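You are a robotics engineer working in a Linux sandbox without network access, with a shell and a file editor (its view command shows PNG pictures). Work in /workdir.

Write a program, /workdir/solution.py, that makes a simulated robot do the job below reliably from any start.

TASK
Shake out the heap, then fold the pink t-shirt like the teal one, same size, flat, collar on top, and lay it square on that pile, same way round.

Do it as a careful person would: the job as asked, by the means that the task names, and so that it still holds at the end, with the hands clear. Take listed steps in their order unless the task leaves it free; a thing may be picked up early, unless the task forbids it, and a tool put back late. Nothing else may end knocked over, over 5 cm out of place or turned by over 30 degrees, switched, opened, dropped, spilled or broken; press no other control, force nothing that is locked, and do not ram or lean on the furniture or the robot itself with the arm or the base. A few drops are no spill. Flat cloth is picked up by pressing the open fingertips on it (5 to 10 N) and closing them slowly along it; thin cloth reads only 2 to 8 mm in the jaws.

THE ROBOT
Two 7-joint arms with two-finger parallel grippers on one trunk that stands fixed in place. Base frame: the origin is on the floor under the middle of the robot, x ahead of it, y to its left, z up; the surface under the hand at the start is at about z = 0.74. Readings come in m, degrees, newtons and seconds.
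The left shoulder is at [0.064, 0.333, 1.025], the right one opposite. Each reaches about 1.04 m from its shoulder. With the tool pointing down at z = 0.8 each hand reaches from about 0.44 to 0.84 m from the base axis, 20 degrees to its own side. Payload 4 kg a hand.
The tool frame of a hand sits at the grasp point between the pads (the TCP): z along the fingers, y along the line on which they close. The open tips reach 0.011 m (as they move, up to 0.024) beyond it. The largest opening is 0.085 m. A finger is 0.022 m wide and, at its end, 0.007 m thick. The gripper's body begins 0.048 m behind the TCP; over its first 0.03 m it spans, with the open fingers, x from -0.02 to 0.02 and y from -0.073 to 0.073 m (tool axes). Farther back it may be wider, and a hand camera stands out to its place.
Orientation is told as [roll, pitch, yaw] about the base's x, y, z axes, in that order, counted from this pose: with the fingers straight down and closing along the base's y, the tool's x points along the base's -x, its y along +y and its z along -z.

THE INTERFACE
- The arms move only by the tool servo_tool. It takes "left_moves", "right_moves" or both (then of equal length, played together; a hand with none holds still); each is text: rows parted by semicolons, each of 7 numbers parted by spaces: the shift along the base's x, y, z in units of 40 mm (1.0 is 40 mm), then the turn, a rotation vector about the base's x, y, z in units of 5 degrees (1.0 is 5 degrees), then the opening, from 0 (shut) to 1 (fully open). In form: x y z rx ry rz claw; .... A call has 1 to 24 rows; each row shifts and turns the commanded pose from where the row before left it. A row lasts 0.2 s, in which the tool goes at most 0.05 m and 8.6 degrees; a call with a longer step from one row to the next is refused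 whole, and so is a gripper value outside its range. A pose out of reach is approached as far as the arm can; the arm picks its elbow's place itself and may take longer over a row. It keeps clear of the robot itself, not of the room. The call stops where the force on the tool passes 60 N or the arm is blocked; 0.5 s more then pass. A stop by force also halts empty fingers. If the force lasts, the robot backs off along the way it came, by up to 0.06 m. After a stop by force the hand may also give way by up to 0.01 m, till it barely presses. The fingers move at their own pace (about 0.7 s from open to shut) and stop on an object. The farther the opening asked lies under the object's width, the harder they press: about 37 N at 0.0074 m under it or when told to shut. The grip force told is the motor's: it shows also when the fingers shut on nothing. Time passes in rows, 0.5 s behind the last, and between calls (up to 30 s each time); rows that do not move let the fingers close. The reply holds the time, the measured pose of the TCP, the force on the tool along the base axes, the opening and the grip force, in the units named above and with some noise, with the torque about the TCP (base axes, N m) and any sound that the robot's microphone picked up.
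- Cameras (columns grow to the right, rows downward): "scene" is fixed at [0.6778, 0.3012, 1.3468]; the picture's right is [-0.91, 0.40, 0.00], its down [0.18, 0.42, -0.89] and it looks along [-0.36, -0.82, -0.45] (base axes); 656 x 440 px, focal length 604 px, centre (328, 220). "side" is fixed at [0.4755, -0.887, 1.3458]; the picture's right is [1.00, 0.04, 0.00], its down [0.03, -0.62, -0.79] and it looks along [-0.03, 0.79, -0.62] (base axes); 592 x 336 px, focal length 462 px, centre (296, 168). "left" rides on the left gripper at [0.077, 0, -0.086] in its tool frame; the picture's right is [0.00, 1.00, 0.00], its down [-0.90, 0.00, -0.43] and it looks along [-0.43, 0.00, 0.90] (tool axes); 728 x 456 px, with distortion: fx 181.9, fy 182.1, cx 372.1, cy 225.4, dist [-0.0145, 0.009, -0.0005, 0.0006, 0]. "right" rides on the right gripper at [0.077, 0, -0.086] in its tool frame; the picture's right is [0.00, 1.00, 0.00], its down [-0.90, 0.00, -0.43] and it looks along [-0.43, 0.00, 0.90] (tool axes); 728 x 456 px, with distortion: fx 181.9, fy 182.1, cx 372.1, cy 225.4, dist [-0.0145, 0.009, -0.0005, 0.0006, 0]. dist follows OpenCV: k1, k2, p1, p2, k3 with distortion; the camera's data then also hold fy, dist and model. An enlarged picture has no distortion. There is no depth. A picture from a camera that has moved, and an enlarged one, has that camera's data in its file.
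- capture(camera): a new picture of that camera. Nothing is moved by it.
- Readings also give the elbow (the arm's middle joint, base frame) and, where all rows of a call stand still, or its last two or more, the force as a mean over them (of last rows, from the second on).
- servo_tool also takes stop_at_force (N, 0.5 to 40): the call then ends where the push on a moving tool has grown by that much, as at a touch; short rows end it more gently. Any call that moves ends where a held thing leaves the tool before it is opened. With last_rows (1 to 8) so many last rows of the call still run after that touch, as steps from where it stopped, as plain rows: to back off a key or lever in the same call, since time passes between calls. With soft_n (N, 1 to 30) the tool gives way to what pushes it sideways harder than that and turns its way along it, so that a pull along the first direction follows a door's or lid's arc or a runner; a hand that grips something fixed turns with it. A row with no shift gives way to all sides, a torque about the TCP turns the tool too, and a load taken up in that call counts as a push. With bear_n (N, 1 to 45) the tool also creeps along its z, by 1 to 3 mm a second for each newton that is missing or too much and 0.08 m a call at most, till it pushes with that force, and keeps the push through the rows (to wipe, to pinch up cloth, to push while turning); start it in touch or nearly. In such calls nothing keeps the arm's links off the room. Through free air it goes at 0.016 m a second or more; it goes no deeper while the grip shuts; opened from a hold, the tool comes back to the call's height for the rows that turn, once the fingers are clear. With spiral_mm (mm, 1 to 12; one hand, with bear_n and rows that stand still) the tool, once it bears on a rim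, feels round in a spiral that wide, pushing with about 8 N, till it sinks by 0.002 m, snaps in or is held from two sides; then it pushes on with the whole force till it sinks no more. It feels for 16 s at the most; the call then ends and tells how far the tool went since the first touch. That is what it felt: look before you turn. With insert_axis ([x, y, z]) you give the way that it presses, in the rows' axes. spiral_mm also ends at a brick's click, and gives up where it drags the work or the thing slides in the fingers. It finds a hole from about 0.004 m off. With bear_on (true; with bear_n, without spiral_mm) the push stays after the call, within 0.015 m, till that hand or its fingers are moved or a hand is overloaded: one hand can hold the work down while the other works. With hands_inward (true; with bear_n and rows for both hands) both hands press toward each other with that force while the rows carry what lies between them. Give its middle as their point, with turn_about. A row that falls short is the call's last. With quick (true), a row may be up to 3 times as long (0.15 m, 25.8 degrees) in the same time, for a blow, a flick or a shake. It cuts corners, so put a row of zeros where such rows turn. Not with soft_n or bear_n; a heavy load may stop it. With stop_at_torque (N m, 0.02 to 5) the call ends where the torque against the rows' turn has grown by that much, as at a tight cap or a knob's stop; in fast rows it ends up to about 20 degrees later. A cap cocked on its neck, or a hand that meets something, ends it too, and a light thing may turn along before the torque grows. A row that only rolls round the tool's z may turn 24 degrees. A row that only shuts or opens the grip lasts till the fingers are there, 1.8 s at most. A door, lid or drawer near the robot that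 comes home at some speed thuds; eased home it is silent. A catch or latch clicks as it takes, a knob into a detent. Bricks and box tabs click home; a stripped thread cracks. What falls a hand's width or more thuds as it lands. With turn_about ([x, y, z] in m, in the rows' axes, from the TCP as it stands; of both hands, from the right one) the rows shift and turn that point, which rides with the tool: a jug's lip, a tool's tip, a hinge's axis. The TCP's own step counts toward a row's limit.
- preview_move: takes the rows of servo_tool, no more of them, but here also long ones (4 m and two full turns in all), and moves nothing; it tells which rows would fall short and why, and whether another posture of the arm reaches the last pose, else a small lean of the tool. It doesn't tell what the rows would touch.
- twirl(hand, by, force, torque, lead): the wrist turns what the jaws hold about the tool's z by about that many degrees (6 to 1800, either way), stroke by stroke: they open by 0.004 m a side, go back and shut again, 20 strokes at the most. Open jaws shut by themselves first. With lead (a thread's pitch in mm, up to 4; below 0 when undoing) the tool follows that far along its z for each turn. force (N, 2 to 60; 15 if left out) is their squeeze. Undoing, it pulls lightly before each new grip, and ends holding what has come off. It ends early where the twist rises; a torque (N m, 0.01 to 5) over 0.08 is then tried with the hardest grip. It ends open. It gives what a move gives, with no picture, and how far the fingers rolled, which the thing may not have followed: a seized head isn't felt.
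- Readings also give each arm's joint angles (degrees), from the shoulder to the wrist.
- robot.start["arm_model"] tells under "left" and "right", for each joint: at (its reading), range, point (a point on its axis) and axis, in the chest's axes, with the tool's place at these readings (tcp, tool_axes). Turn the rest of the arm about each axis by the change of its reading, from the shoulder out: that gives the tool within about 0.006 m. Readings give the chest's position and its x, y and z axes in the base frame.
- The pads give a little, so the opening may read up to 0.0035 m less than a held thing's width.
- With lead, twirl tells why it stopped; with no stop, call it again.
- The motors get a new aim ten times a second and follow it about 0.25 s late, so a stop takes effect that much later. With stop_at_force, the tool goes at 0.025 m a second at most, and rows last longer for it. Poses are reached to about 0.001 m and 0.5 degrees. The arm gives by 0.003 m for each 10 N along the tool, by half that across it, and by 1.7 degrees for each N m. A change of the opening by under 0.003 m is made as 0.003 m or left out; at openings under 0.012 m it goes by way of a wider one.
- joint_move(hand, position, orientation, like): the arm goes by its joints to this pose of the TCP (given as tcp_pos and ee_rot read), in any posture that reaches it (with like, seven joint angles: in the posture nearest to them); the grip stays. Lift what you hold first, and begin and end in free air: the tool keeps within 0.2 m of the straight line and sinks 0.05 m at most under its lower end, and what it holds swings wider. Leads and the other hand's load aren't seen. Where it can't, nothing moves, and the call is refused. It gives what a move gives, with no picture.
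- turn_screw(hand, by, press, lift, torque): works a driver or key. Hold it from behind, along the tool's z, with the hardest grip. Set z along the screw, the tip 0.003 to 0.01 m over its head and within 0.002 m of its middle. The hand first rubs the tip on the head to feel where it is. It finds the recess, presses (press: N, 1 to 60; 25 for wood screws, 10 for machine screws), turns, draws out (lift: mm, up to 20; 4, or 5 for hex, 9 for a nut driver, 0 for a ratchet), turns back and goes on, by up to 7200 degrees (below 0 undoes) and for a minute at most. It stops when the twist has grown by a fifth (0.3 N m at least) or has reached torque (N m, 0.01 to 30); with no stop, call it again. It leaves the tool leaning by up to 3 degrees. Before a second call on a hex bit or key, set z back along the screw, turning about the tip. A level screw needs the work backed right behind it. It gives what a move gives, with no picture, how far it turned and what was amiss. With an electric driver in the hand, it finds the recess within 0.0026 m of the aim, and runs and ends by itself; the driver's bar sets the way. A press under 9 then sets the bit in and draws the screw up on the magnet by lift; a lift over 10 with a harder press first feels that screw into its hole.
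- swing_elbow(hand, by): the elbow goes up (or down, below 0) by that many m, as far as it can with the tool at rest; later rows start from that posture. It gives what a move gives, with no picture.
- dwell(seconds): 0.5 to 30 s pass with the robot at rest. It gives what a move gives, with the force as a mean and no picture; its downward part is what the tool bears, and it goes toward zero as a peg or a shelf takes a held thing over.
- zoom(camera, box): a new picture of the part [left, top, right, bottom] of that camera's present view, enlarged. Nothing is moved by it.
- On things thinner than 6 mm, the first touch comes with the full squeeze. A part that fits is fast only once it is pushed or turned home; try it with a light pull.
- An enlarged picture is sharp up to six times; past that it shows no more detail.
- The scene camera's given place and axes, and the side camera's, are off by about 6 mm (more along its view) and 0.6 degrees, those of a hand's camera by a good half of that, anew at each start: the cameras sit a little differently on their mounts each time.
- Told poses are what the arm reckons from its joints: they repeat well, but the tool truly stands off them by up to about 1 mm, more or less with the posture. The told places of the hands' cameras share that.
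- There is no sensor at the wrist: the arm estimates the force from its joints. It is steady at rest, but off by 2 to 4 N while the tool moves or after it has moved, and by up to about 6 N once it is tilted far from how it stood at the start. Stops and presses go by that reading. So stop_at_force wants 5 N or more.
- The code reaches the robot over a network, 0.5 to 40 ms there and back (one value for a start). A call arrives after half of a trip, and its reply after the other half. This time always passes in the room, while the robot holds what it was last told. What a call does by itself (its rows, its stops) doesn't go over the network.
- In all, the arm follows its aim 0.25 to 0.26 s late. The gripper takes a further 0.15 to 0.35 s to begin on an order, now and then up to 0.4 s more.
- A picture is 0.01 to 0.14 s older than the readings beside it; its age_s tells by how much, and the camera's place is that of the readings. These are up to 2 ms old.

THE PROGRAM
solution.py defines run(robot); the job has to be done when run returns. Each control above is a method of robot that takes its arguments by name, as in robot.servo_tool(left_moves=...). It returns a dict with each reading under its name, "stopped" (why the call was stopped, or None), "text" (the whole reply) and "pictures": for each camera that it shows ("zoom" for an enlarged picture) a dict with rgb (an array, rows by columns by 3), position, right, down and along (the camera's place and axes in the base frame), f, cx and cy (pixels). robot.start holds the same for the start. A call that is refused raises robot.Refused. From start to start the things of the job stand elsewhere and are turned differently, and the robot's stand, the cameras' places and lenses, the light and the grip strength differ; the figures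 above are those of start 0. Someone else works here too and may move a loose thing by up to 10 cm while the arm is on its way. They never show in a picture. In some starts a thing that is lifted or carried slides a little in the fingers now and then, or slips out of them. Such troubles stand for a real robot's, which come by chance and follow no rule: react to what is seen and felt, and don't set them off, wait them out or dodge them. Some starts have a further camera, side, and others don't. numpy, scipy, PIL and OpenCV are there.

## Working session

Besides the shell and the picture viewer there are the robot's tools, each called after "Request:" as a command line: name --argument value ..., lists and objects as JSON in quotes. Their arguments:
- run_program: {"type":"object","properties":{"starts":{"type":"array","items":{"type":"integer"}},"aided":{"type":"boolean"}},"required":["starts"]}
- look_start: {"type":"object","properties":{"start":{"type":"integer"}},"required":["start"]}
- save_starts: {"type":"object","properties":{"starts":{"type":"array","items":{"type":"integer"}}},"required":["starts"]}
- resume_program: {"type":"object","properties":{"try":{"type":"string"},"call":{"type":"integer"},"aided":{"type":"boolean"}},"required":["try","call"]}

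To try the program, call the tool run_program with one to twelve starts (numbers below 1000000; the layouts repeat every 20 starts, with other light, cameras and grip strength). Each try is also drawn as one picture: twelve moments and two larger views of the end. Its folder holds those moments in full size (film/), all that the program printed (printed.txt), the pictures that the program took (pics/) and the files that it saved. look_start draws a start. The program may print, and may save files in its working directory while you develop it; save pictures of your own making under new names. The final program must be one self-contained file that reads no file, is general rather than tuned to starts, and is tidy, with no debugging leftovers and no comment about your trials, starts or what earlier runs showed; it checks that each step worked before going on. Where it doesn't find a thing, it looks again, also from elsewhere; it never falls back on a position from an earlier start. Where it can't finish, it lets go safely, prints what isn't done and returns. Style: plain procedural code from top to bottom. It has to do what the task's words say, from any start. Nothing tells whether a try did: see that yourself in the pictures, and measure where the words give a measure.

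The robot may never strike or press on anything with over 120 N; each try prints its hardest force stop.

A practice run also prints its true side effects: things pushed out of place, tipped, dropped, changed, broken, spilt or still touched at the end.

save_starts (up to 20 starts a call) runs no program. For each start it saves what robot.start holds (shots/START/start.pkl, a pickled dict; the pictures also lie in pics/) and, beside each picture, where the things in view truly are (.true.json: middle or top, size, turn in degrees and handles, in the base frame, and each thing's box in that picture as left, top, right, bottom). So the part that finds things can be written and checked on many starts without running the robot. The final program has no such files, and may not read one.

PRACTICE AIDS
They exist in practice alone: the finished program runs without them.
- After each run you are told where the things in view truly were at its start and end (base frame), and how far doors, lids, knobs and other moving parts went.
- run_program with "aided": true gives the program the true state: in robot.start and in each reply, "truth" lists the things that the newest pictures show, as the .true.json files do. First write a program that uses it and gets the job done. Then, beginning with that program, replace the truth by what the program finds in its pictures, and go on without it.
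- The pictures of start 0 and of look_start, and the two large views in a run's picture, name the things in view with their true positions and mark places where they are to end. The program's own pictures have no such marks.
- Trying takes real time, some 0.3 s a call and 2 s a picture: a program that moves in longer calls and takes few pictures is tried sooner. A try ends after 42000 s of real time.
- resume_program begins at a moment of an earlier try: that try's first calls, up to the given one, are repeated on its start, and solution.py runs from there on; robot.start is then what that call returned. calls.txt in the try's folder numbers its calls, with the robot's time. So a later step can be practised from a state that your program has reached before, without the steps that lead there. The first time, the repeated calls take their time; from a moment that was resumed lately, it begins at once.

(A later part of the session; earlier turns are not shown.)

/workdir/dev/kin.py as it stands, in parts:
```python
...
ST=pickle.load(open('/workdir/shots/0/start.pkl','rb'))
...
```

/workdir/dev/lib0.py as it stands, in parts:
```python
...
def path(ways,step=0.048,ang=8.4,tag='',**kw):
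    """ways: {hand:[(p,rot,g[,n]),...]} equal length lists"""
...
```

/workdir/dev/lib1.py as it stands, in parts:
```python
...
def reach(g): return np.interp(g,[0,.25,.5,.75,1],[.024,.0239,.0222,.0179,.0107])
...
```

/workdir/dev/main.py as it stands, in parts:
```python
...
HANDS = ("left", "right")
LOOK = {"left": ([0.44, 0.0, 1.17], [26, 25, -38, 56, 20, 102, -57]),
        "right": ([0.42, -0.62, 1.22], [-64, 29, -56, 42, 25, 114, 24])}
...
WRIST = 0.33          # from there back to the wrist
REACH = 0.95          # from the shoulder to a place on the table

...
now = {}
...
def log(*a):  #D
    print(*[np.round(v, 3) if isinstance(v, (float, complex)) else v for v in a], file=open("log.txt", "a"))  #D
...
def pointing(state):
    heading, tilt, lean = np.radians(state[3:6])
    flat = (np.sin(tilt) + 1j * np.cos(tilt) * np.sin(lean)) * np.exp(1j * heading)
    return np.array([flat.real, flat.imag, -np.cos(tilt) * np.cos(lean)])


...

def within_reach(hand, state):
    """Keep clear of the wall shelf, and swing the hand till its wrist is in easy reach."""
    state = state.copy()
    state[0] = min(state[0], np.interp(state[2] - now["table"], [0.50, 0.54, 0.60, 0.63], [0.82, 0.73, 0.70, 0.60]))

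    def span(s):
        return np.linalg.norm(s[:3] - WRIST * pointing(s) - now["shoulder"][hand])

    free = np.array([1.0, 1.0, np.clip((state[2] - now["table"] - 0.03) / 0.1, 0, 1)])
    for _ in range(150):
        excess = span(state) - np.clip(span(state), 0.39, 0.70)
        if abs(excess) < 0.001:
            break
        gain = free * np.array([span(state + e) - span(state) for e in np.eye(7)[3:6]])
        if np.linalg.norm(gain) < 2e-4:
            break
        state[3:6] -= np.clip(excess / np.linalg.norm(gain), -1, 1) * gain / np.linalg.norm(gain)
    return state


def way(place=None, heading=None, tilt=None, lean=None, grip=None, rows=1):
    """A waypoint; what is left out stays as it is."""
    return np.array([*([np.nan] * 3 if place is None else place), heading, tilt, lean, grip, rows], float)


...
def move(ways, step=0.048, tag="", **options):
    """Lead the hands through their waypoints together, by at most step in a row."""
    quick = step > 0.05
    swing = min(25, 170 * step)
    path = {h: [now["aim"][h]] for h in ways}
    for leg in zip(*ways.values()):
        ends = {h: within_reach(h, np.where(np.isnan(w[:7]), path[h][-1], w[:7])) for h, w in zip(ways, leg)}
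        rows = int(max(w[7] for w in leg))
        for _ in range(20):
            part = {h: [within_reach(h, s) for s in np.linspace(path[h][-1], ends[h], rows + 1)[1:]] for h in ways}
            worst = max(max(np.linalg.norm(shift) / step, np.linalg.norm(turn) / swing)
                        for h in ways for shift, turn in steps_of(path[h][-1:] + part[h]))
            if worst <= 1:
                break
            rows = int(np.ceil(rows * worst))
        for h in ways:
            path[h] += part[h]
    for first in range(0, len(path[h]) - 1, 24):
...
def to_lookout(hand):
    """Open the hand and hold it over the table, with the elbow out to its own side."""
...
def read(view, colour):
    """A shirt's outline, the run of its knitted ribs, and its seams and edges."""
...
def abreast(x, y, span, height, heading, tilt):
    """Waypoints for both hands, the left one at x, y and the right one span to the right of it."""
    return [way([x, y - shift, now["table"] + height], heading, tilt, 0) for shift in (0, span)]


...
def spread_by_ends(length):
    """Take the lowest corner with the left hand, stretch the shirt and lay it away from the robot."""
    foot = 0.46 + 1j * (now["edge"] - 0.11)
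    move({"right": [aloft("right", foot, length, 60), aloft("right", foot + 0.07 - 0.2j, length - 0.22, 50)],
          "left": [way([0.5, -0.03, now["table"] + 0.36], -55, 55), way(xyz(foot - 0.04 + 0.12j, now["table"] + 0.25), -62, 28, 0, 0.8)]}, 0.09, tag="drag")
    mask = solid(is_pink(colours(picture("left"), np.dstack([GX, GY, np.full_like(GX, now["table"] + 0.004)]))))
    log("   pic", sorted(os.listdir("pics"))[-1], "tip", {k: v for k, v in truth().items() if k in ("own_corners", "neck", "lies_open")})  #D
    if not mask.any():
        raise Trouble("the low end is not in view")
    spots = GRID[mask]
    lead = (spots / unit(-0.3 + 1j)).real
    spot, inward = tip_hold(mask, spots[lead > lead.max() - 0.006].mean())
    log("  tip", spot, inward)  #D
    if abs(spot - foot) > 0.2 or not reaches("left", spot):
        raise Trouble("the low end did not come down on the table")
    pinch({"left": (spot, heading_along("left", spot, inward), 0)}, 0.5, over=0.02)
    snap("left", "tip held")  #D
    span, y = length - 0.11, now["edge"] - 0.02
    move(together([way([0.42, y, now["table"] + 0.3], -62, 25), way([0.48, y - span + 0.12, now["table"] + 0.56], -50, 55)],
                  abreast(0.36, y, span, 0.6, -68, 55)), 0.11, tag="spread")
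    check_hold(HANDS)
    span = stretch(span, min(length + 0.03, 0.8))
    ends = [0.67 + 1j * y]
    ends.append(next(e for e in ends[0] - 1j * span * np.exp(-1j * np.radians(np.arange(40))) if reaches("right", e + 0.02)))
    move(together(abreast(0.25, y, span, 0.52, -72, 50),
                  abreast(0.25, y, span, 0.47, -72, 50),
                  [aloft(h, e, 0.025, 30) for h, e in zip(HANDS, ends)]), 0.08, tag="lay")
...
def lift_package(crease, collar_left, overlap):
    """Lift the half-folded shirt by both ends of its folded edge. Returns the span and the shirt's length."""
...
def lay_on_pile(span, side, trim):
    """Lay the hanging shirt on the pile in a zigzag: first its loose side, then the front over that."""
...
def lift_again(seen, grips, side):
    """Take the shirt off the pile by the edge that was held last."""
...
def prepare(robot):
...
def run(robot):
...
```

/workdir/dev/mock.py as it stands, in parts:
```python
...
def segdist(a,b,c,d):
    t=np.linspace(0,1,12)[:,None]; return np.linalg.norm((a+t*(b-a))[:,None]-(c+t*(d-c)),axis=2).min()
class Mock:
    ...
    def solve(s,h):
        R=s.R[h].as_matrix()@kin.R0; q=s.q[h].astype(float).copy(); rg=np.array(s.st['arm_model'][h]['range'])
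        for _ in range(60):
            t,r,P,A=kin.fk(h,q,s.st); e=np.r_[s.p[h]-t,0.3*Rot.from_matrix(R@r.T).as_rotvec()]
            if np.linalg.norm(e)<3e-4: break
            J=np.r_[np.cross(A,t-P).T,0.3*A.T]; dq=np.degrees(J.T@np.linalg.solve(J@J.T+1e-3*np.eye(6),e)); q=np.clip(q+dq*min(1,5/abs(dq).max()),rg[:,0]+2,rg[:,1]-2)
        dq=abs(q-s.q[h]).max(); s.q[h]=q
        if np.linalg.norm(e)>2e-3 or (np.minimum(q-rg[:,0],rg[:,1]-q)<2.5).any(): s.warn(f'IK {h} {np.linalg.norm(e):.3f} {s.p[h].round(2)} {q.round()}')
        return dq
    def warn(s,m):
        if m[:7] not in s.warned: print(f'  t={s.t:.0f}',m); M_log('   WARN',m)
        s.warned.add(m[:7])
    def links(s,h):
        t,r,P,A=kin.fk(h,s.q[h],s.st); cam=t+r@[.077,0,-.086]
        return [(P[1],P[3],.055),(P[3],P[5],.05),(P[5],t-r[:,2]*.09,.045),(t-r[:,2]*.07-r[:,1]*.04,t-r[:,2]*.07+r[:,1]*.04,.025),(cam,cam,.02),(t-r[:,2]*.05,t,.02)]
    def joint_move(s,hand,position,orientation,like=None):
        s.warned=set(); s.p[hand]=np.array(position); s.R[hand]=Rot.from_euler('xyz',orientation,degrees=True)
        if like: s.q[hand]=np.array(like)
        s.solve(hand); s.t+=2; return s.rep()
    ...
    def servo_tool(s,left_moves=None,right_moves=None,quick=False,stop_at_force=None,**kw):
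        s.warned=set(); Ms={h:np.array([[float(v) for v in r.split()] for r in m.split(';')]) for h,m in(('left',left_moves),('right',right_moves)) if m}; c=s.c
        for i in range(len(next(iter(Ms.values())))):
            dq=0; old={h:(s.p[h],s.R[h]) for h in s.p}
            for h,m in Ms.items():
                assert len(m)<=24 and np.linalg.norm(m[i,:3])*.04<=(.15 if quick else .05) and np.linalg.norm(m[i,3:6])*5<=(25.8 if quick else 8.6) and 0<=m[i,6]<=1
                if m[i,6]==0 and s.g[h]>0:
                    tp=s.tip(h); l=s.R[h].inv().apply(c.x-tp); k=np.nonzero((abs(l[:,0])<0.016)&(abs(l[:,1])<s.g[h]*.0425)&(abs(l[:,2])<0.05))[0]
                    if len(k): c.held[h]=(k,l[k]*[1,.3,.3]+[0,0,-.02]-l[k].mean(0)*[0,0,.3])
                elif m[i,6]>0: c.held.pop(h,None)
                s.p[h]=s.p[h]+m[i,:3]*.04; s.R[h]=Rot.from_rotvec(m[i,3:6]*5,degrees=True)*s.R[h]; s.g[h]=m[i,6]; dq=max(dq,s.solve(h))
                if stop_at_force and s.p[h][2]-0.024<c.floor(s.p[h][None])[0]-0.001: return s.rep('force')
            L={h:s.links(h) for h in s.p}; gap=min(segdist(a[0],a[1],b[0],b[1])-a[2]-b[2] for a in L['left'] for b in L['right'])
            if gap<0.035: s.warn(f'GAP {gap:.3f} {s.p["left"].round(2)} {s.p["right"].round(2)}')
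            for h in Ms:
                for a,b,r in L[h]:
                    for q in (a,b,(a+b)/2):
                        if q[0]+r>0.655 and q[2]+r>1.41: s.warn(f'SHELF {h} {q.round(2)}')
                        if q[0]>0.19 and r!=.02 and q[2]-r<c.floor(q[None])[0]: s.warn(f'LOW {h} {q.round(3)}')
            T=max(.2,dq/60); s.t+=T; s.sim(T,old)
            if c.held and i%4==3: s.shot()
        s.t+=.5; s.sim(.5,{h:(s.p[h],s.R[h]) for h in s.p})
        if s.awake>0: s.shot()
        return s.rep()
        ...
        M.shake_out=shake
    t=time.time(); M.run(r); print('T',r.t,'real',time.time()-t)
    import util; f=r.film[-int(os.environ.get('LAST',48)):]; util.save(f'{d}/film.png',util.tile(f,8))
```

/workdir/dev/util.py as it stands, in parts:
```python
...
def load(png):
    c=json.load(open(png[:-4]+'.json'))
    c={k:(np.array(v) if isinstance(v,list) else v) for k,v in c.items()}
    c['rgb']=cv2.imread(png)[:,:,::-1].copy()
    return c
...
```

```bash
cd /workdir; python3 - <<'EOF'
s=open('dev/main.py').read()
a=s.index("def within_reach"); b=s.index("def way(")
s=s[:a]+'''def strain(hand, states):
    """How far the wrist is outside its easy reach, or so near that the upper arm would stand upright."""
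    wrist = states[:3].T - WRIST * pointing(states).T - now["shoulder"][hand]
    span, upright = (np.linalg.norm(wrist - [0, 0, rise], axis=-1) for rise in (0, UPPER_ARM))
    return np.hypot(span - np.clip(span, 0.39, 0.70), 0.5 * np.minimum(upright - 0.37, 0))


def within_reach(hand, state):
    """Keep clear of the wall shelf, and swing the hand till its wrist is in easy reach."""
    state = state.copy()
    state[0] = min(state[0], np.interp(state[2] - now["table"], [0.50, 0.54, 0.60, 0.63], [0.82, 0.73, 0.70, 0.60]))
    free = np.array([1.0, 1.0, np.clip((state[2] - now["table"] - 0.03) / 0.1, 0, 1)])
    for _ in range(60):
        excess, *swung = strain(hand, state[:, None] + 0.1 * np.eye(7, 4, -2) * [0, 1, 1, 1])
        gain = free * (np.array(swung) - excess) / 0.1
        if excess < 0.001 or np.linalg.norm(gain) < 4e-4:
            break
        state[3:6] -= min(excess / np.linalg.norm(gain), 2) * gain / np.linalg.norm(gain)
    return state


'''+s[b:]
s=s.replace("REACH = 0.95 ","UPPER_ARM = 0.42\nREACH = 0.95 ")
s=s.replace("length - 0.22, 50)]","length - 0.22, 30)]")
open('dev/main.py','w').write(s)
m=open('dev/mock.py').read()
m=m.replace("gap=min(segdist(a[0],a[1],b[0],b[1])-a[2]-b[2] for a in L['left'] for b in L['right'])","gap,ia,ib=min((segdist(a[0],a[1],b[0],b[1])-a[2]-b[2],ia,ib) for ia,a in enumerate(L['left']) for ib,b in enumerate(L['right']))")
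m=m.replace("s.warn(f'GAP {gap:.3f} ","s.warn(f'GAP {gap:.3f} {ia}{ib} ")
m=m.replace("        return dq\n","        if q[1]<3: s.warn(f'UPR {h} {s.p[h].round(2)} {q.round()}')\n        return dq\n")
open('dev/mock.py','w').write(m)
EOF
(timeout 570 python3 dev/mock.py 12 flatR > /tmp/m0.txt 2>&1 &  timeout 570 python3 dev/mock.py 3 heap > /tmp/m1.txt 2>&1; wait); cat /tmp/m0.txt /tmp/m1.txt; grep -h TROUBLE /tmp/mock/heap_start3/log.txt;  grep -v "^ *pic" /tmp/mock/heap_start3/log.txt | grep "^\[\|  [lr]:" | sed 's/F\[.*q\[/q[/; s/real.*(/(/' | tr -s ' ' | tr '\n' ' ' | sed 's/ \[\([a-z ]*[a-z]\) /\n[\1 /g' | grep -v "lookout\|feel\|shut\|down" | cut -c1-200 | tail -42
```

```text
pile ((0.455-0.013j), np.complex128(1+0j))
2.664274557286827 True 0.9375
  t=30 SHELF right [ 0.61 -0.58  1.38]
  t=64 IK right 0.002 [ 0.46 -0.4   1.34] [-48.  20. -77.  40.  31. 115.  71.]
  t=65 IK right 0.109 [ 0.37 -0.24  1.34] [-14.  13. -40.  36.   2. 115.  19.]
  t=66 GAP 0.011 23 [ 0.55 -0.03  1.32] [ 0.34 -0.14  1.33]
  t=66 GAP -0.021 23 [ 0.54 -0.01  1.31] [ 0.33 -0.1   1.33]
  t=68 GAP -0.050 25 [0.54 0.02 1.27] [0.29 0.02 1.28]
  t=69 GAP 0.009 24 [ 0.54 -0.08  1.17] [ 0.29 -0.09  1.18]
result [-0.048  0.002  0.006 -0.016]
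  t=88 GAP 0.025 24 [ 0.55 -0.03  1.15] [ 0.29 -0.04  1.16]
  t=88 GAP -0.009 23 [ 0.55 -0.01  1.19] [ 0.29 -0.02  1.2 ]
  t=90 GAP -0.050 25 [0.57 0.03 1.3 ] [0.31 0.03 1.31]
  t=91 GAP -0.049 23 [0.57 0.   1.27] [ 0.31 -0.    1.28]
  t=91 GAP 0.015 24 [ 0.57 -0.08  1.18] [ 0.32 -0.09  1.19]
result [-0.024 -0.016  0.006 -0.   ]
  t=110 GAP 0.029 24 [ 0.57 -0.02  1.16] [ 0.31 -0.03  1.17]
  t=111 GAP -0.012 23 [ 0.57 -0.01  1.21] [ 0.31 -0.01  1.22]
  t=112 GAP -0.046 25 [0.57 0.03 1.3 ] [0.31 0.03 1.31]
  t=113 GAP -0.049 23 [0.57 0.   1.27] [ 0.31 -0.    1.28]
  t=114 GAP 0.009 24 [ 0.58 -0.08  1.18] [ 0.32 -0.09  1.19]
result [-0.03  -0.02   0.006 -0.01 ]
T 125.59676927602527 real 87.01746964454651
[hang 24r] (+5.3)   r:[ 0.506 -0.518 1.592] q[-93, 24, -91, 34, -10, 74, 19] [12. 78. 10.]
[hang 24r] (+5.3)   r:[ 0.505 -0.518 1.591] q[-93, 24, -91, 34, -10, 74, 19] [12. 78. 10.]
[hang 24r] (+5.3)   r:[ 0.505 -0.518 1.591] q[-93, 24, -91, 34, -10, 74, 19] [12. 78. 10.]
[hang 24r] (+5.3)   r:[ 0.504 -0.518 1.591] q[-93, 24, -91, 34, -10, 74, 19] [12. 78. 10.]
[hang 24r] (+5.3)   r:[ 0.504 -0.517 1.59 ] q[-93, 24, -91, 34, -10, 75, 19] [12. 78. 10.]
[hang 24r] (+5.3)   r:[ 0.503 -0.517 1.59 ] q[-93, 24, -91, 34, -10, 75, 19] [12. 77. 11.]
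[hang 24r] (+5.3)   r:[ 0.503 -0.517 1.589] q[-93, 24, -91, 34, -10, 75, 19] [13. 77. 11.]
[hang 24r] (+5.3)   r:[ 0.502 -0.517 1.589] q[-93, 24, -92, 34, -10, 75, 19] [13. 77. 11.]
[hang 24r] (+5.3)   r:[ 0.502 -0.517 1.589] q[-93, 24, -92, 34, -10, 75, 19] [13. 77. 11.]
[hang 24r] (+5.3)   r:[ 0.501 -0.516 1.588] q[-93, 24, -92, 34, -10, 75, 19] [13. 77. 11.]
[hang 24r] (+5.3)   r:[ 0.501 -0.516 1.588] q[-93, 24, -92, 34, -10, 75, 19] [13. 77. 11.]
[hang 24r] (+5.3)   r:[ 0.5 -0.516 1.587] q[-93, 24, -92, 34, -10, 75, 19] [13. 77. 11.]
[hang 24r] (+5.3)   r:[ 0.5 -0.516 1.587] q[-94, 24, -92, 34, -10, 75, 19] [13. 77. 11.]
[hang 24r] (+5.3)   r:[ 0.499 -0.516 1.587] q[-94, 24, -92, 34, -10, 76, 19] [13. 77. 11.]
[hang 24r] (+5.3)   r:[ 0.499 -0.515 1.586] q[-94, 24, -92, 34, -10, 76, 19] [13. 77. 11.]
[hang 24r] (+5.3)   r:[ 0.498 -0.515 1.586] q[-94, 24, -92, 34, -10, 76, 18] [13. 77. 11.]
[hang 24r] (+5.3)   r:[ 0.498 -0.515 1.585] q[-94, 24, -92, 34, -10, 76, 18] [13. 77. 11.]
[hang 24r] (+5.3)   r:[ 0.497 -0.515 1.585] q[-94, 24, -92, 34, -10, 76, 18] [13. 77. 11.]
[hang 24r] (+5.3)   r:[ 0.497 -0.515 1.585] q[-94, 24, -92, 34, -10, 76, 18] [13. 77. 11.]
[hang 24r] (+5.3)   r:[ 0.496 -0.515 1.584] q[-94, 24, -92, 34, -11, 76, 18] [13. 77. 11.]
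[hang 24r] (+5.3)   r:[ 0.496 -0.514 1.584] q[-94, 24, -92, 34, -11, 76, 18] [13. 76. 11.]
[hang 24r] (+5.3)   r:[ 0.496 -0.514 1.584] q[-94, 24, -92, 34, -11, 76, 18] [13. 76. 12.]
[hang 24r] (+5.3)   r:[ 0.495 -0.514 1.583] q[-94, 24, -92, 34, -11, 77, 18] [13. 76. 12.]
[hang 24r] (+5.3)   r:[ 0.495 -0.514 1.583] q[-94, 24, -92, 34, -11, 77, 18] [13. 76. 12.]
[hang 24r] (+5.3)   r:[ 0.494 -0.514 1.583] q[-94, 24, -92, 34, -11, 77, 18] [13. 76. 12.]
[hang 24r] (+5.3)   r:[ 0.494 -0.513 1.582] q[-94, 24, -92, 34, -11, 77, 18] [13. 76. 12.]
[hang 24r] (+5.3)   r:[ 0.493 -0.513 1.582] q[-95, 24, -92, 34, -11, 77, 18] [13. 76. 12.]
[hang 24r] (+5.3)   r:[ 0.493 -0.513 1.581] q[-95, 24, -93, 34, -11, 77, 18] [14. 76. 12.]
[hang 24r] (+5.3)   r:[ 0.492 -0.513 1.581] q[-95, 24, -93, 35, -11, 77, 18] [14. 76. 12.]
[hang 24r] (+5.3)   r:[ 0.492 -0.513 1.581] q[-95, 24, -93, 35, -11, 77, 18] [14. 76. 12.]
[hang 24r] (+5.3)   r:[ 0.491 -0.512 1.58 ] q[-95, 24, -93, 35, -11, 77, 18] [14. 76. 12.]
[hang 24r] (+5.3)   r:[ 0.491 -0.512 1.58 ] q[-95, 24, -93, 35, -11, 78, 18] [14. 76. 12.]
[hang 24r] (+5.3)   r:[ 0.49 -0.512 1.579] q[-95, 24, -93, 35, -11, 78, 18] [14. 76. 12.]
[hang 24r] (+5.3)   r:[ 0.49 -0.512 1.579] q[-95, 24, -93, 35, -11, 78, 18] [14. 76. 12.]
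[hang 24r] (+5.3)   r:[ 0.489 -0.512 1.579] q[-95, 24, -93, 35, -11, 78, 18] [14. 75. 12.]
[hang 24r] (+5.3)   r:[ 0.489 -0.512 1.578] q[-95, 24, -93, 35, -11, 78, 18] [14. 75. 13.]
[hang 24r] (+5.3)   r:[ 0.488 -0.511 1.578] q[-95, 24, -93, 35, -11, 78, 18] [14. 75. 13.]
[hang 24r] (+5.3)   r:[ 0.488 -0.511 1.577] q[-95, 24, -93, 35, -11, 78, 18] [14. 75. 13.]
[hang 24r] (+5.3)   r:[ 0.487 -0.511 1.577] q[-95, 24, -93, 35, -11, 78, 18] [14. 75. 13.]
[hang 24r] (+5.3)   r:[ 0.487 -0.511 1.577] q[-95, 24, -93, 35, -11, 79, 18] [14. 75. 13.]
[hang 24r] (+5.3)   r:[ 0.486 -0.511 1.576] q[-95, 24, -93, 35, -11, 79, 18] [14. 75. 13.]
[hang 24r] (+5.3)   r:[ 0.486 -0.51 1.576] q[-95, 24, -93, 35, -11, 79, 18] [14. 75. 13.] 
```

```bash
cd /workdir; python3 - <<'EOF'
s=open('dev/main.py').read()
a=s.index("def strain"); b=s.index("def within_reach")
s=s[:a]+'''def strain(hand, states):
    """How far the wrist is outside its easy reach."""
    span = np.linalg.norm(states[:3].T - WRIST * pointing(states).T - now["shoulder"][hand], axis=-1)
    return abs(span - np.clip(span, 0.39, 0.70))


'''+s[b:]
s=s.replace("UPPER_ARM = 0.42\n","")
s=s.replace('''    return [way([x, y - shift, now["table"] + height], heading, tilt, 0) for shift in (0, span)]''','''    return [way([x, y, now["table"] + height], heading, tilt, 0), way([x, y - span, now["table"] + height], heading, tilt / 2, 0)]''')
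s=s.replace('''now["table"] + 0.56], -50, 55)]''','''now["table"] + 0.56], -50, 30)]''')
s=s.replace('''        for _ in range(20):
            part =''','''        for _ in range(6):
            part =''')
open('dev/main.py','w').write(s)
m=open('dev/mock.py').read()
m=m.replace("    t=time.time(); M.run(r);","""    calls=[]
    for name in ('servo_tool','joint_move'):
        def wrap(f,name):
            def g(**kw):
                out=f(**kw); calls.append((name,kw,{h:(r.p[h].copy(),r.R[h]) for h in r.p})); return out
            return g
        setattr(r,name,wrap(getattr(r,name),name))
    t=time.time(); M.run(r); pickle.dump(calls,open('calls.pkl','wb'));""")
open('dev/mock.py','w').write(m)
EOF
cat > dev/replay.py <<'EOF'
import sys,pickle,numpy as np; sys.path.insert(0,'/workdir/dev')
import mock,kin
from scipy.spatial.transform import Rotation as Rot
def replay(d,like,verbose=False):
    r=mock.Mock.__new__(mock.Mock); r.st=kin.ST; r.p={h:np.array(kin.ST[h+'_tcp_pos']) for h in('left','right')}; r.R={h:Rot.identity() for h in r.p}; r.q={h:np.array(kin.ST[h+'_joint angles']) for h in r.p}; r.t=0
    W=[]; r.warn=lambda m:W.append(m); gap=(9,); q2=99; T=0; low=9
    for n,(name,kw,end) in enumerate(pickle.load(open(d+'/calls.pkl','rb'))):
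        if name=='joint_move': r.joint_move(**{**kw,'like':like.get(kw['hand'],kw['like'])}); continue
        if 'stop_at_force' in kw:
            for h in r.p: r.p[h],r.R[h]=end[h]; r.solve(h)
            continue
        Ms={h:np.array([[float(v) for v in x.split()] for x in kw[h+'_moves'].split(';')]) for h in r.p if h+'_moves' in kw}; g=(9,)
        for i in range(len(next(iter(Ms.values())))):
            dq=0
            for h,m in Ms.items(): r.p[h]=r.p[h]+m[i,:3]*.04; r.R[h]=Rot.from_rotvec(m[i,3:6]*5,degrees=True)*r.R[h]; dq=max(dq,r.solve(h))
            T+=max(.2,dq/60); q2=min(q2,r.q['right'][1]); L={h:r.links(h) for h in r.p}
            g=min(g,min((round(mock.segdist(a[0],a[1],b[0],b[1])-a[2]-b[2],3),ia,ib,n) for ia,a in enumerate(L['left']) for ib,b in enumerate(L['right'])))
        gap=min(gap,g)
        if verbose and (g[0]<0.04 or r.q['right'][1]<8): print(n,g,r.p['left'].round(2),r.p['right'].round(2),r.q['left'].round(),r.q['right'].round())
    print(d[-13:],'gap',gap,'minq2',round(q2),'T',round(T),[w for w in W if w[:2]=='IK'][:2])
EOF
(timeout 570 python3 dev/mock.py 12 flatR > /tmp/m0.txt 2>&1; timeout 300 python3 dev/mock.py 13 flatL >> /tmp/m0.txt 2>&1 ) &  timeout 570 python3 dev/mock.py 3 heap > /tmp/m1.txt 2>&1; wait; grep -v "GAP\|UPR" /tmp/m0.txt /tmp/m1.txt
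python3 - <<'EOF'
import sys; sys.path.insert(0,'/workdir/dev')
import replay,kin,numpy as np,main as M
from scipy.spatial.transform import Rotation as Rot
for like in ([-64, 29, -56, 42, 25, 114, 24],[-72,36,-80,42,38,116,25],[-75,46,-100,42,52,115,25],[-40,22,0,42,0,110,35]):
    print(like)
    for d in ('flatR_start12','flatL_start13','heap_start3'): replay.replay('/tmp/mock/'+d,{'right':like})
EOF
```

```text
/tmp/m0.txt:pile ((0.455-0.013j), np.complex128(1+0j))
/tmp/m0.txt:2.664274557286827 True 0.9375
/tmp/m0.txt:  t=30 SHELF right [ 0.64 -0.8   1.39]
/tmp/m0.txt:result [-0.064  0.004  0.002 -0.014]
/tmp/m0.txt:result [-0.018 -0.038  0.004 -0.004]
/tmp/m0.txt:result [-0.03  -0.026 -0.    -0.008]
/tmp/m0.txt:T 124.87483023996448 real 129.49017357826233
/tmp/m0.txt:pile ((0.582-0.086j), np.complex128(0.9945218953682733+0.10452846326765347j))
/tmp/m0.txt:2.6352203142214803 True 0.9375
/tmp/m0.txt:result [-0.042 -0.011  0.013 -0.014]
/tmp/m0.txt:result [-0.034 -0.004 -0.004 -0.007]
/tmp/m0.txt:result [-0.033 -0.006 -0.004 -0.001]
/tmp/m0.txt:T 122.3992236842334 real 114.60198831558228
/tmp/m1.txt:pile ((0.526-0.01j), np.complex128(0.9702957262759965-0.24192189559966773j))
/tmp/m1.txt:  t=187 SHELF right [ 0.64 -0.81  1.39]
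/tmp/m1.txt:result [-0.054 -0.005 -0.008 -0.007]
/tmp/m1.txt:result [-0.022 -0.023  0.008 -0.013]
/tmp/m1.txt:result [-0.032 -0.021  0.001 -0.01 ]
/tmp/m1.txt:T 283.9666755887217 real 283.1127462387085
[-64, 29, -56, 42, 25, 114, 24]Traceback (most recent call last):
  File "<stdin>", line 6, in <module>
  File "/workdir/dev/replay.py", line 8, in replay
    if name=='joint_move': r.joint_move(**{**kw,'like':like.get(kw['hand'],kw['like'])}); continue
                           ~~~~~~~~~~~~^^^^^^^^^^^^^^^^^^^^^^^^^^^^^^^^^^^^^^^^^^^^^^^^^
  File "/workdir/dev/mock.py", line 88, in joint_move
    s.solve(hand); s.t+=2; return s.rep()
                                  ~~~~~^^
  File "/workdir/dev/mock.py", line 63, in rep
    if len(s.c.held)==2:
           ^^^
AttributeError: 'Mock' object has no attribute 'c'
```

```bash
cd /workdir; sed -i 's/W=\[\]; r.warn/r.rep=lambda:None; W=[]; r.warn/' dev/replay.py
python3 - <<'EOF'
import sys; sys.path.insert(0,'/workdir/dev')
import replay,kin,numpy as np,main as M
for like in ([-64, 29, -56, 42, 25, 114, 24],[-72,36,-80,42,38,116,25],[-75,46,-100,42,52,115,25],[-40,22,0,42,0,110,35]):
    print(like)
    for d in ('flatR_start12','flatL_start13','heap_start3'): replay.replay('/tmp/mock/'+d,{'right':like})
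replay.replay('/tmp/mock/flatR_start12',{'right':[-72,36,-80,42,38,116,25]},True)
EOF
```

```text
[-64, 29, -56, 42, 25, 114, 24]
flatR_start12 gap (np.float64(0.031), 1, 3, 38) minq2 -57 T 64 []
flatL_start13 gap (np.float64(0.017), 1, 2, 46) minq2 -47 T 61 []
k/heap_start3 gap (np.float64(-0.007), 1, 1, 135) minq2 -69 T 166 []
[-72, 36, -80, 42, 38, 116, 25]
flatR_start12 gap (np.float64(0.031), 1, 3, 38) minq2 -58 T 62 ['IK right 0.004 [ 0.42 -0.62  1.24] [-67.  32. -69.  42.  32. 115.  20.]', 'IK right 0.005 [ 0.42 -0.62  1.24] [-67.  31. -68.  42.  32. 115.  20.]']
flatL_start13 gap (np.float64(0.017), 1, 2, 46) minq2 5 T 61 ['IK right 0.004 [ 0.42 -0.62  1.24] [-67.  32. -69.  42.  32. 115.  20.]', 'IK right 0.005 [ 0.42 -0.62  1.24] [-67.  31. -68.  42.  32. 115.  20.]']
k/heap_start3 gap (np.float64(-0.007), 1, 1, 135) minq2 -88 T 170 ['IK right 0.004 [ 0.42 -0.62  1.24] [-67.  32. -69.  42.  32. 115.  20.]', 'IK right 0.005 [ 0.42 -0.62  1.24] [-67.  31. -68.  42.  32. 115.  20.]']
[-75, 46, -100, 42, 52, 115, 25]
flatR_start12 gap (np.float64(0.031), 1, 3, 38) minq2 -58 T 62 ['IK right 0.009 [ 0.42 -0.62  1.24] [-67.  32. -71.  42.  34. 115.  19.]', 'IK right 0.009 [ 0.42 -0.62  1.24] [-67.  32. -71.  42.  34. 115.  19.]']
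flatL_start13 gap (np.float64(0.017), 1, 2, 46) minq2 6 T 61 ['IK right 0.009 [ 0.42 -0.62  1.24] [-67.  32. -71.  42.  34. 115.  19.]', 'IK right 0.009 [ 0.42 -0.62  1.24] [-67.  32. -71.  42.  34. 115.  19.]']
k/heap_start3 gap (np.float64(-0.007), 1, 1, 135) minq2 -88 T 170 ['IK right 0.009 [ 0.42 -0.62  1.24] [-67.  32. -71.  42.  34. 115.  19.]', 'IK right 0.009 [ 0.42 -0.62  1.24] [-67.  32. -71.  42.  34. 115.  19.]']
[-40, 22, 0, 42, 0, 110, 35]
flatR_start12 gap (np.float64(0.031), 1, 3, 38) minq2 -15 T 64 []
flatL_start13 gap (np.float64(0.017), 1, 2, 46) minq2 -2 T 61 []
k/heap_start3 gap (np.float64(-0.007), 1, 1, 135) minq2 -22 T 157 []
38 (np.float64(0.031), 1, 3, 38) [0.54 0.05 1.3 ] [0.28 0.04 1.31] [  37.   -5.   -4.  107.   75.   20. -133.] [ -83.    1. -144.   67.    7.   83.  -65.]
40 (np.float64(0.09), 2, 4, 40) [0.56 0.13 0.83] [0.29 0.13 0.83] [-17.  52. -43.  92.  12.  40. -20.] [ -94.  -57. -129.   74.  -36.   78.  -36.]
41 (np.float64(0.088), 1, 1, 41) [0.56 0.16 1.  ] [0.29 0.16 1.  ] [-24.  39. -50.  80.   6.  64. -19.] [ -98.  -50. -128.   50.  -31.  103.  -44.]
46 (np.float64(0.076), 0, 1, 46) [0.56 0.1  0.82] [0.29 0.13 0.82] [  8.  49. -31.  81.  28.  57. -46.] [ -87.  -56. -118.   88.  -52.   68.  -22.]
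47 (np.float64(0.085), 0, 1, 47) [0.56 0.1  0.8 ] [0.29 0.13 0.8 ] [  9.  52. -30.  82.  29.  54. -46.] [ -87.  -58. -120.   89.  -54.   65.  -21.]
48 (np.float64(0.087), 0, 1, 48) [0.56 0.1  0.8 ] [0.29 0.13 0.8 ] [  8.  51. -30.  82.  29.  54. -46.] [ -87.  -58. -120.   89.  -54.   66.  -21.]
49 (np.float64(0.032), 1, 3, 49) [0.53 0.02 1.31] [0.27 0.01 1.33] [  23.   -4.  -23.  102.   69.   26. -129.] [-42. -23. -54.  67. -36.  96. -33.]
50 (np.float64(0.031), 1, 3, 50) [0.57 0.04 1.3 ] [0.31 0.03 1.31] [  20.   -1.  -19.  102.   76.   19. -133.] [-53. -21. -66.  67. -35.  91. -32.]
51 (np.float64(0.044), 2, 3, 51) [ 0.58 -0.17  1.09] [ 0.32 -0.18  1.1 ] [ 24.  35. -39.  71.  41.  43. -79.] [-45.  -8. -50. 103. -21.  82.  -2.]
58 (np.float64(0.094), 1, 1, 58) [0.59 0.13 0.82] [0.32 0.12 0.82] [  4.  51. -31.  77.  28.  60. -40.] [ -93.  -53. -126.   87.  -46.   64.  -23.]
59 (np.float64(0.11), 0, 1, 59) [0.59 0.13 0.8 ] [0.32 0.12 0.8 ] [  4.  53. -30.  78.  29.  56. -41.] [ -94.  -55. -127.   88.  -48.   61.  -21.]
60 (np.float64(0.112), 0, 1, 60) [0.59 0.13 0.8 ] [0.32 0.12 0.8 ] [  4.  53. -30.  78.  29.  57. -41.] [ -94.  -55. -127.   88.  -48.   62.  -22.]
61 (np.float64(0.032), 1, 3, 61) [0.58 0.03 1.31] [0.31 0.02 1.33] [  25.   -0.  -14.   99.   67.   20. -124.] [ -66.   -0. -118.   63.    1.   86.  -56.]
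62 (np.float64(0.031), 1, 3, 62) [0.56 0.04 1.3 ] [0.3  0.02 1.31] [  25.   -1.  -15.  103.   76.   20. -134.] [ -62.    3. -123.   68.    8.   82.  -63.]
flatR_start12 gap (np.float64(0.031), 1, 3, 38) minq2 -58 T 62 ['IK right 0.004 [ 0.42 -0.62  1.24] [-67.  32. -69.  42.  32. 115.  20.]', 'IK right 0.005 [ 0.42 -0.62  1.24] [-67.  31. -68.  42.  32. 115.  20.]']
```

```bash
cd /workdir; python3 - <<'EOF'
s=open('dev/main.py').read()
s+='''

def run(robot):
    global check_hold, snaps, snap, feel_height, look_at_shirt, near_edge, keep
    check_hold = snaps = snap = keep = lambda *a: None
    feel_height = lambda h, s, about: about
    k = int(os.path.basename(os.getcwd()).split("start")[-1].split("_")[0])
    if k % 4 >= 2: LOOK["right"] = (LOOK["right"][0], [-44, 23, -12, 42, 6, 111, 33])
    try:
        prepare(robot)
        look_at_shirt = lambda *a: None
        near_edge = lambda seen, guess: ([0.41 - 0.24j, 0.41 - 0.55j], 1 + 0j)
        real = pinch
        globals()["pinch"] = lambda t, o, s=None: real(t, o, 0.92 if s is None else 0.79)
        span, along = lift_package((0.41 + 1j * (now["edge"] - 0.05), 1), k % 2, 0.02)
        side, trim = -1 if k % 2 else 1, {"along": along, "held": 0, "loose": 0}
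        grips = lay_on_pile(span, side, trim)
        for h in HANDS[::-1]: to_lookout(h)
        near_edge = lambda seen, guess: (grips, guess[1])
        span = lift_again(None, grips, side)
        grips = lay_on_pile(span, side, trim)
        for h in HANDS[::-1]: to_lookout(h)
    except Exception:
        print(traceback.format_exc()[-300:]); log(traceback.format_exc())
'''
open('solution.py','w').write(s)
EOF
```

```text
(no output)
```

Request:
run_program --starts '[12,13,14,15,16,17,18,19]' --aided true

```text
start 12: the program ran to its end; ended at 103 s after 34 calls; force stops 0; side effects: none; picture: runs/008_start12/film.png
truly, at the start (base frame, m): pink t-shirt middle [0.555, -0.417, 0.783], its own corners (two of the hem, then the upper outer ends) [[0.443, -0.388, 0.742], [0.498, -0.421, 0.741], [0.525, -0.546, 0.751], [0.491, -0.462, 0.741]], the middle of its top edge [0.619, -0.459, 0.763], 13% lying open; folded teal t-shirt middle [0.455, -0.013, 0.769], turned -90.0 degrees; folded grey t-shirt middle [0.472, -0.009, 0.749], turned -92.0 degrees
truly, at the end (base frame, m): pink t-shirt middle [0.555, -0.417, 0.783], its own corners (two of the hem, then the upper outer ends) [[0.443, -0.388, 0.742], [0.498, -0.421, 0.741], [0.525, -0.546, 0.751], [0.491, -0.462, 0.741]], the middle of its top edge [0.619, -0.459, 0.763], 13% lying open; folded teal t-shirt middle [0.455, -0.013, 0.769], turned -90.0 degrees; folded grey t-shirt middle [0.472, -0.009, 0.749], turned -92.0 degrees

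start 13: the program ran to its end; ended at 90 s after 34 calls; force stops 0; side effects: none; picture: runs/008_start13/film.png
truly, at the start (base frame, m): pink t-shirt middle [0.569, -0.419, 0.783], its own corners (two of the hem, then the upper outer ends) [[0.545, -0.306, 0.742], [0.54, -0.37, 0.741], [0.441, -0.45, 0.751], [0.501, -0.382, 0.741]], the middle of its top edge [0.56, -0.496, 0.763], 13% lying open; folded teal t-shirt middle [0.582, -0.086, 0.769], turned -84.0 degrees; folded grey t-shirt middle [0.596, -0.075, 0.749], turned -87.0 degrees
truly, at the end (base frame, m): pink t-shirt middle [0.569, -0.419, 0.783], its own corners (two of the hem, then the upper outer ends) [[0.545, -0.306, 0.742], [0.54, -0.37, 0.741], [0.441, -0.45, 0.751], [0.501, -0.382, 0.741]], the middle of its top edge [0.56, -0.496, 0.763], 13% lying open

start 14: the program ran to its end; ended at 95 s after 36 calls; force stops 0; side effects: none; picture: runs/008_start14/film.png
truly, at the start (base frame, m): pink t-shirt middle [0.556, -0.443, 0.783], its own corners (two of the hem, then the upper outer ends) [[0.618, -0.54, 0.742], [0.6, -0.478, 0.741], [0.665, -0.368, 0.751], [0.633, -0.453, 0.741]], the middle of its top edge [0.536, -0.368, 0.763], 13% lying open; folded teal t-shirt middle [0.557, -0.047, 0.769], turned -70.0 degrees; folded grey t-shirt middle [0.567, -0.041, 0.749], turned -73.0 degrees
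truly, at the end (base frame, m): pink t-shirt middle [0.556, -0.443, 0.783], its own corners (two of the hem, then the upper outer ends) [[0.618, -0.54, 0.742], [0.6, -0.478, 0.741], [0.665, -0.368, 0.751], [0.633, -0.453, 0.741]], the middle of its top edge [0.536, -0.368, 0.763], 13% lying open; folded teal t-shirt middle [0.557, -0.047, 0.769], turned -70.0 degrees

start 15: the program ran to its end; ended at 92 s after 34 calls; force stops 0; side effects: none; picture: runs/008_start15/film.png
truly, at the start (base frame, m): pink t-shirt middle [0.552, -0.441, 0.783], its own corners (two of the hem, then the upper outer ends) [[0.583, -0.552, 0.742], [0.584, -0.488, 0.741], [0.678, -0.402, 0.751], [0.622, -0.474, 0.741]], the middle of its top edge [0.555, -0.364, 0.763], 13% lying open; folded teal t-shirt middle [0.542, -0.03, 0.769], turned -101.0 degrees; folded grey t-shirt middle [0.557, -0.027, 0.749], turned -104.0 degrees
truly, at the end (base frame, m): pink t-shirt middle [0.552, -0.441, 0.783], its own corners (two of the hem, then the upper outer ends) [[0.583, -0.552, 0.742], [0.584, -0.488, 0.741], [0.678, -0.402, 0.751], [0.622, -0.474, 0.741]], the middle of its top edge [0.555, -0.364, 0.763], 13% lying open; folded teal t-shirt middle [0.542, -0.03, 0.769], turned -101.0 degrees
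truly, parts that move: light switch rocker turns from -7 (shut) to 7 (open) degrees: 7 at the start, 7 to 7 on the way, 7 at the end

start 16: the program ran to its end; ended at 101 s after 34 calls; force stops 0; side effects: none; picture: runs/008_start16/film.png
truly, at the start (base frame, m): pink t-shirt middle [0.561, -0.416, 0.783], its own corners (two of the hem, then the upper outer ends) [[0.478, -0.336, 0.742], [0.51, -0.392, 0.741], [0.473, -0.514, 0.751], [0.484, -0.424, 0.741]], the middle of its top edge [0.598, -0.484, 0.763], 13% lying open; folded teal t-shirt middle [0.508, 0.05, 0.769], turned -89.0 degrees; folded grey t-shirt middle [0.525, 0.055, 0.749], turned -91.0 degrees
truly, at the end (base frame, m): pink t-shirt middle [0.561, -0.416, 0.783], its own corners (two of the hem, then the upper outer ends) [[0.478, -0.336, 0.742], [0.51, -0.392, 0.741], [0.473, -0.514, 0.751], [0.484, -0.424, 0.741]], the middle of its top edge [0.598, -0.484, 0.763], 13% lying open; folded teal t-shirt middle [0.508, 0.05, 0.769], turned -89.0 degrees; folded grey t-shirt middle [0.525, 0.055, 0.749], turned -91.0 degrees

start 17: the program ran to its end; ended at 91 s after 36 calls; force stops 0; side effects: none; picture: runs/008_start17/film.png
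truly, at the start (base frame, m): pink t-shirt middle [0.57, -0.42, 0.783], its own corners (two of the hem, then the upper outer ends) [[0.562, -0.305, 0.742], [0.548, -0.368, 0.741], [0.439, -0.434, 0.751], [0.508, -0.374, 0.741]], the middle of its top edge [0.552, -0.495, 0.763], 13% lying open; folded teal t-shirt middle [0.578, 0.038, 0.769], turned -88.0 degrees; folded grey t-shirt middle [0.595, 0.044, 0.749], turned -91.0 degrees
truly, at the end (base frame, m): pink t-shirt middle [0.57, -0.42, 0.783], its own corners (two of the hem, then the upper outer ends) [[0.562, -0.305, 0.742], [0.548, -0.368, 0.741], [0.439, -0.434, 0.751], [0.508, -0.374, 0.741]], the middle of its top edge [0.552, -0.495, 0.763], 13% lying open; folded teal t-shirt middle [0.578, 0.038, 0.769], turned -88.0 degrees
truly, parts that move: door lever turns from 0 (shut) to 40 (open) degrees: -0 at the start, -0 to -0 on the way, -0 at the end

start 18: the program ran to its end; ended at 91 s after 34 calls; force stops 0; side effects: none; picture: runs/008_start18/film.png
truly, at the start (base frame, m): pink t-shirt middle [0.558, -0.427, 0.781], its own corners (two of the hem, then the upper outer ends) [[0.677, -0.349, 0.742], [0.571, -0.439, 0.741], [0.551, -0.312, 0.743], [0.662, -0.422, 0.741]], the middle of its top edge [0.462, -0.53, 0.749], 13% lying open; folded teal t-shirt middle [0.54, -0.057, 0.769], turned -73.0 degrees; folded grey t-shirt middle [0.551, -0.049, 0.749], turned -75.0 degrees
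truly, at the end (base frame, m): pink t-shirt middle [0.558, -0.427, 0.781], its own corners (two of the hem, then the upper outer ends) [[0.677, -0.349, 0.742], [0.571, -0.439, 0.741], [0.551, -0.312, 0.743], [0.662, -0.422, 0.741]], the middle of its top edge [0.462, -0.53, 0.749], 13% lying open; folded teal t-shirt middle [0.54, -0.057, 0.769], turned -73.0 degrees

start 19: the program ran to its end; ended at 91 s after 34 calls; force stops 0; side effects: none; picture: runs/008_start19/film.png
truly, at the start (base frame, m): pink t-shirt middle [0.569, -0.44, 0.783], its own corners (two of the hem, then the upper outer ends) [[0.685, -0.431, 0.742], [0.622, -0.418, 0.741], [0.555, -0.309, 0.751], [0.615, -0.377, 0.741]], the middle of its top edge [0.495, -0.422, 0.763], 13% lying open; folded teal t-shirt middle [0.511, 0.013, 0.769], turned -92.0 degrees; folded grey t-shirt middle [0.528, 0.014, 0.749], turned -95.0 degrees
truly, at the end (base frame, m): pink t-shirt middle [0.569, -0.44, 0.783], its own corners (two of the hem, then the upper outer ends) [[0.685, -0.431, 0.742], [0.622, -0.418, 0.741], [0.555, -0.309, 0.751], [0.615, -0.377, 0.741]], the middle of its top edge [0.495, -0.422, 0.763], 13% lying open; folded teal t-shirt middle [0.511, 0.013, 0.769], turned -92.0 degrees; folded grey t-shirt middle [0.528, 0.014, 0.749], turned -95.0 degrees
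```

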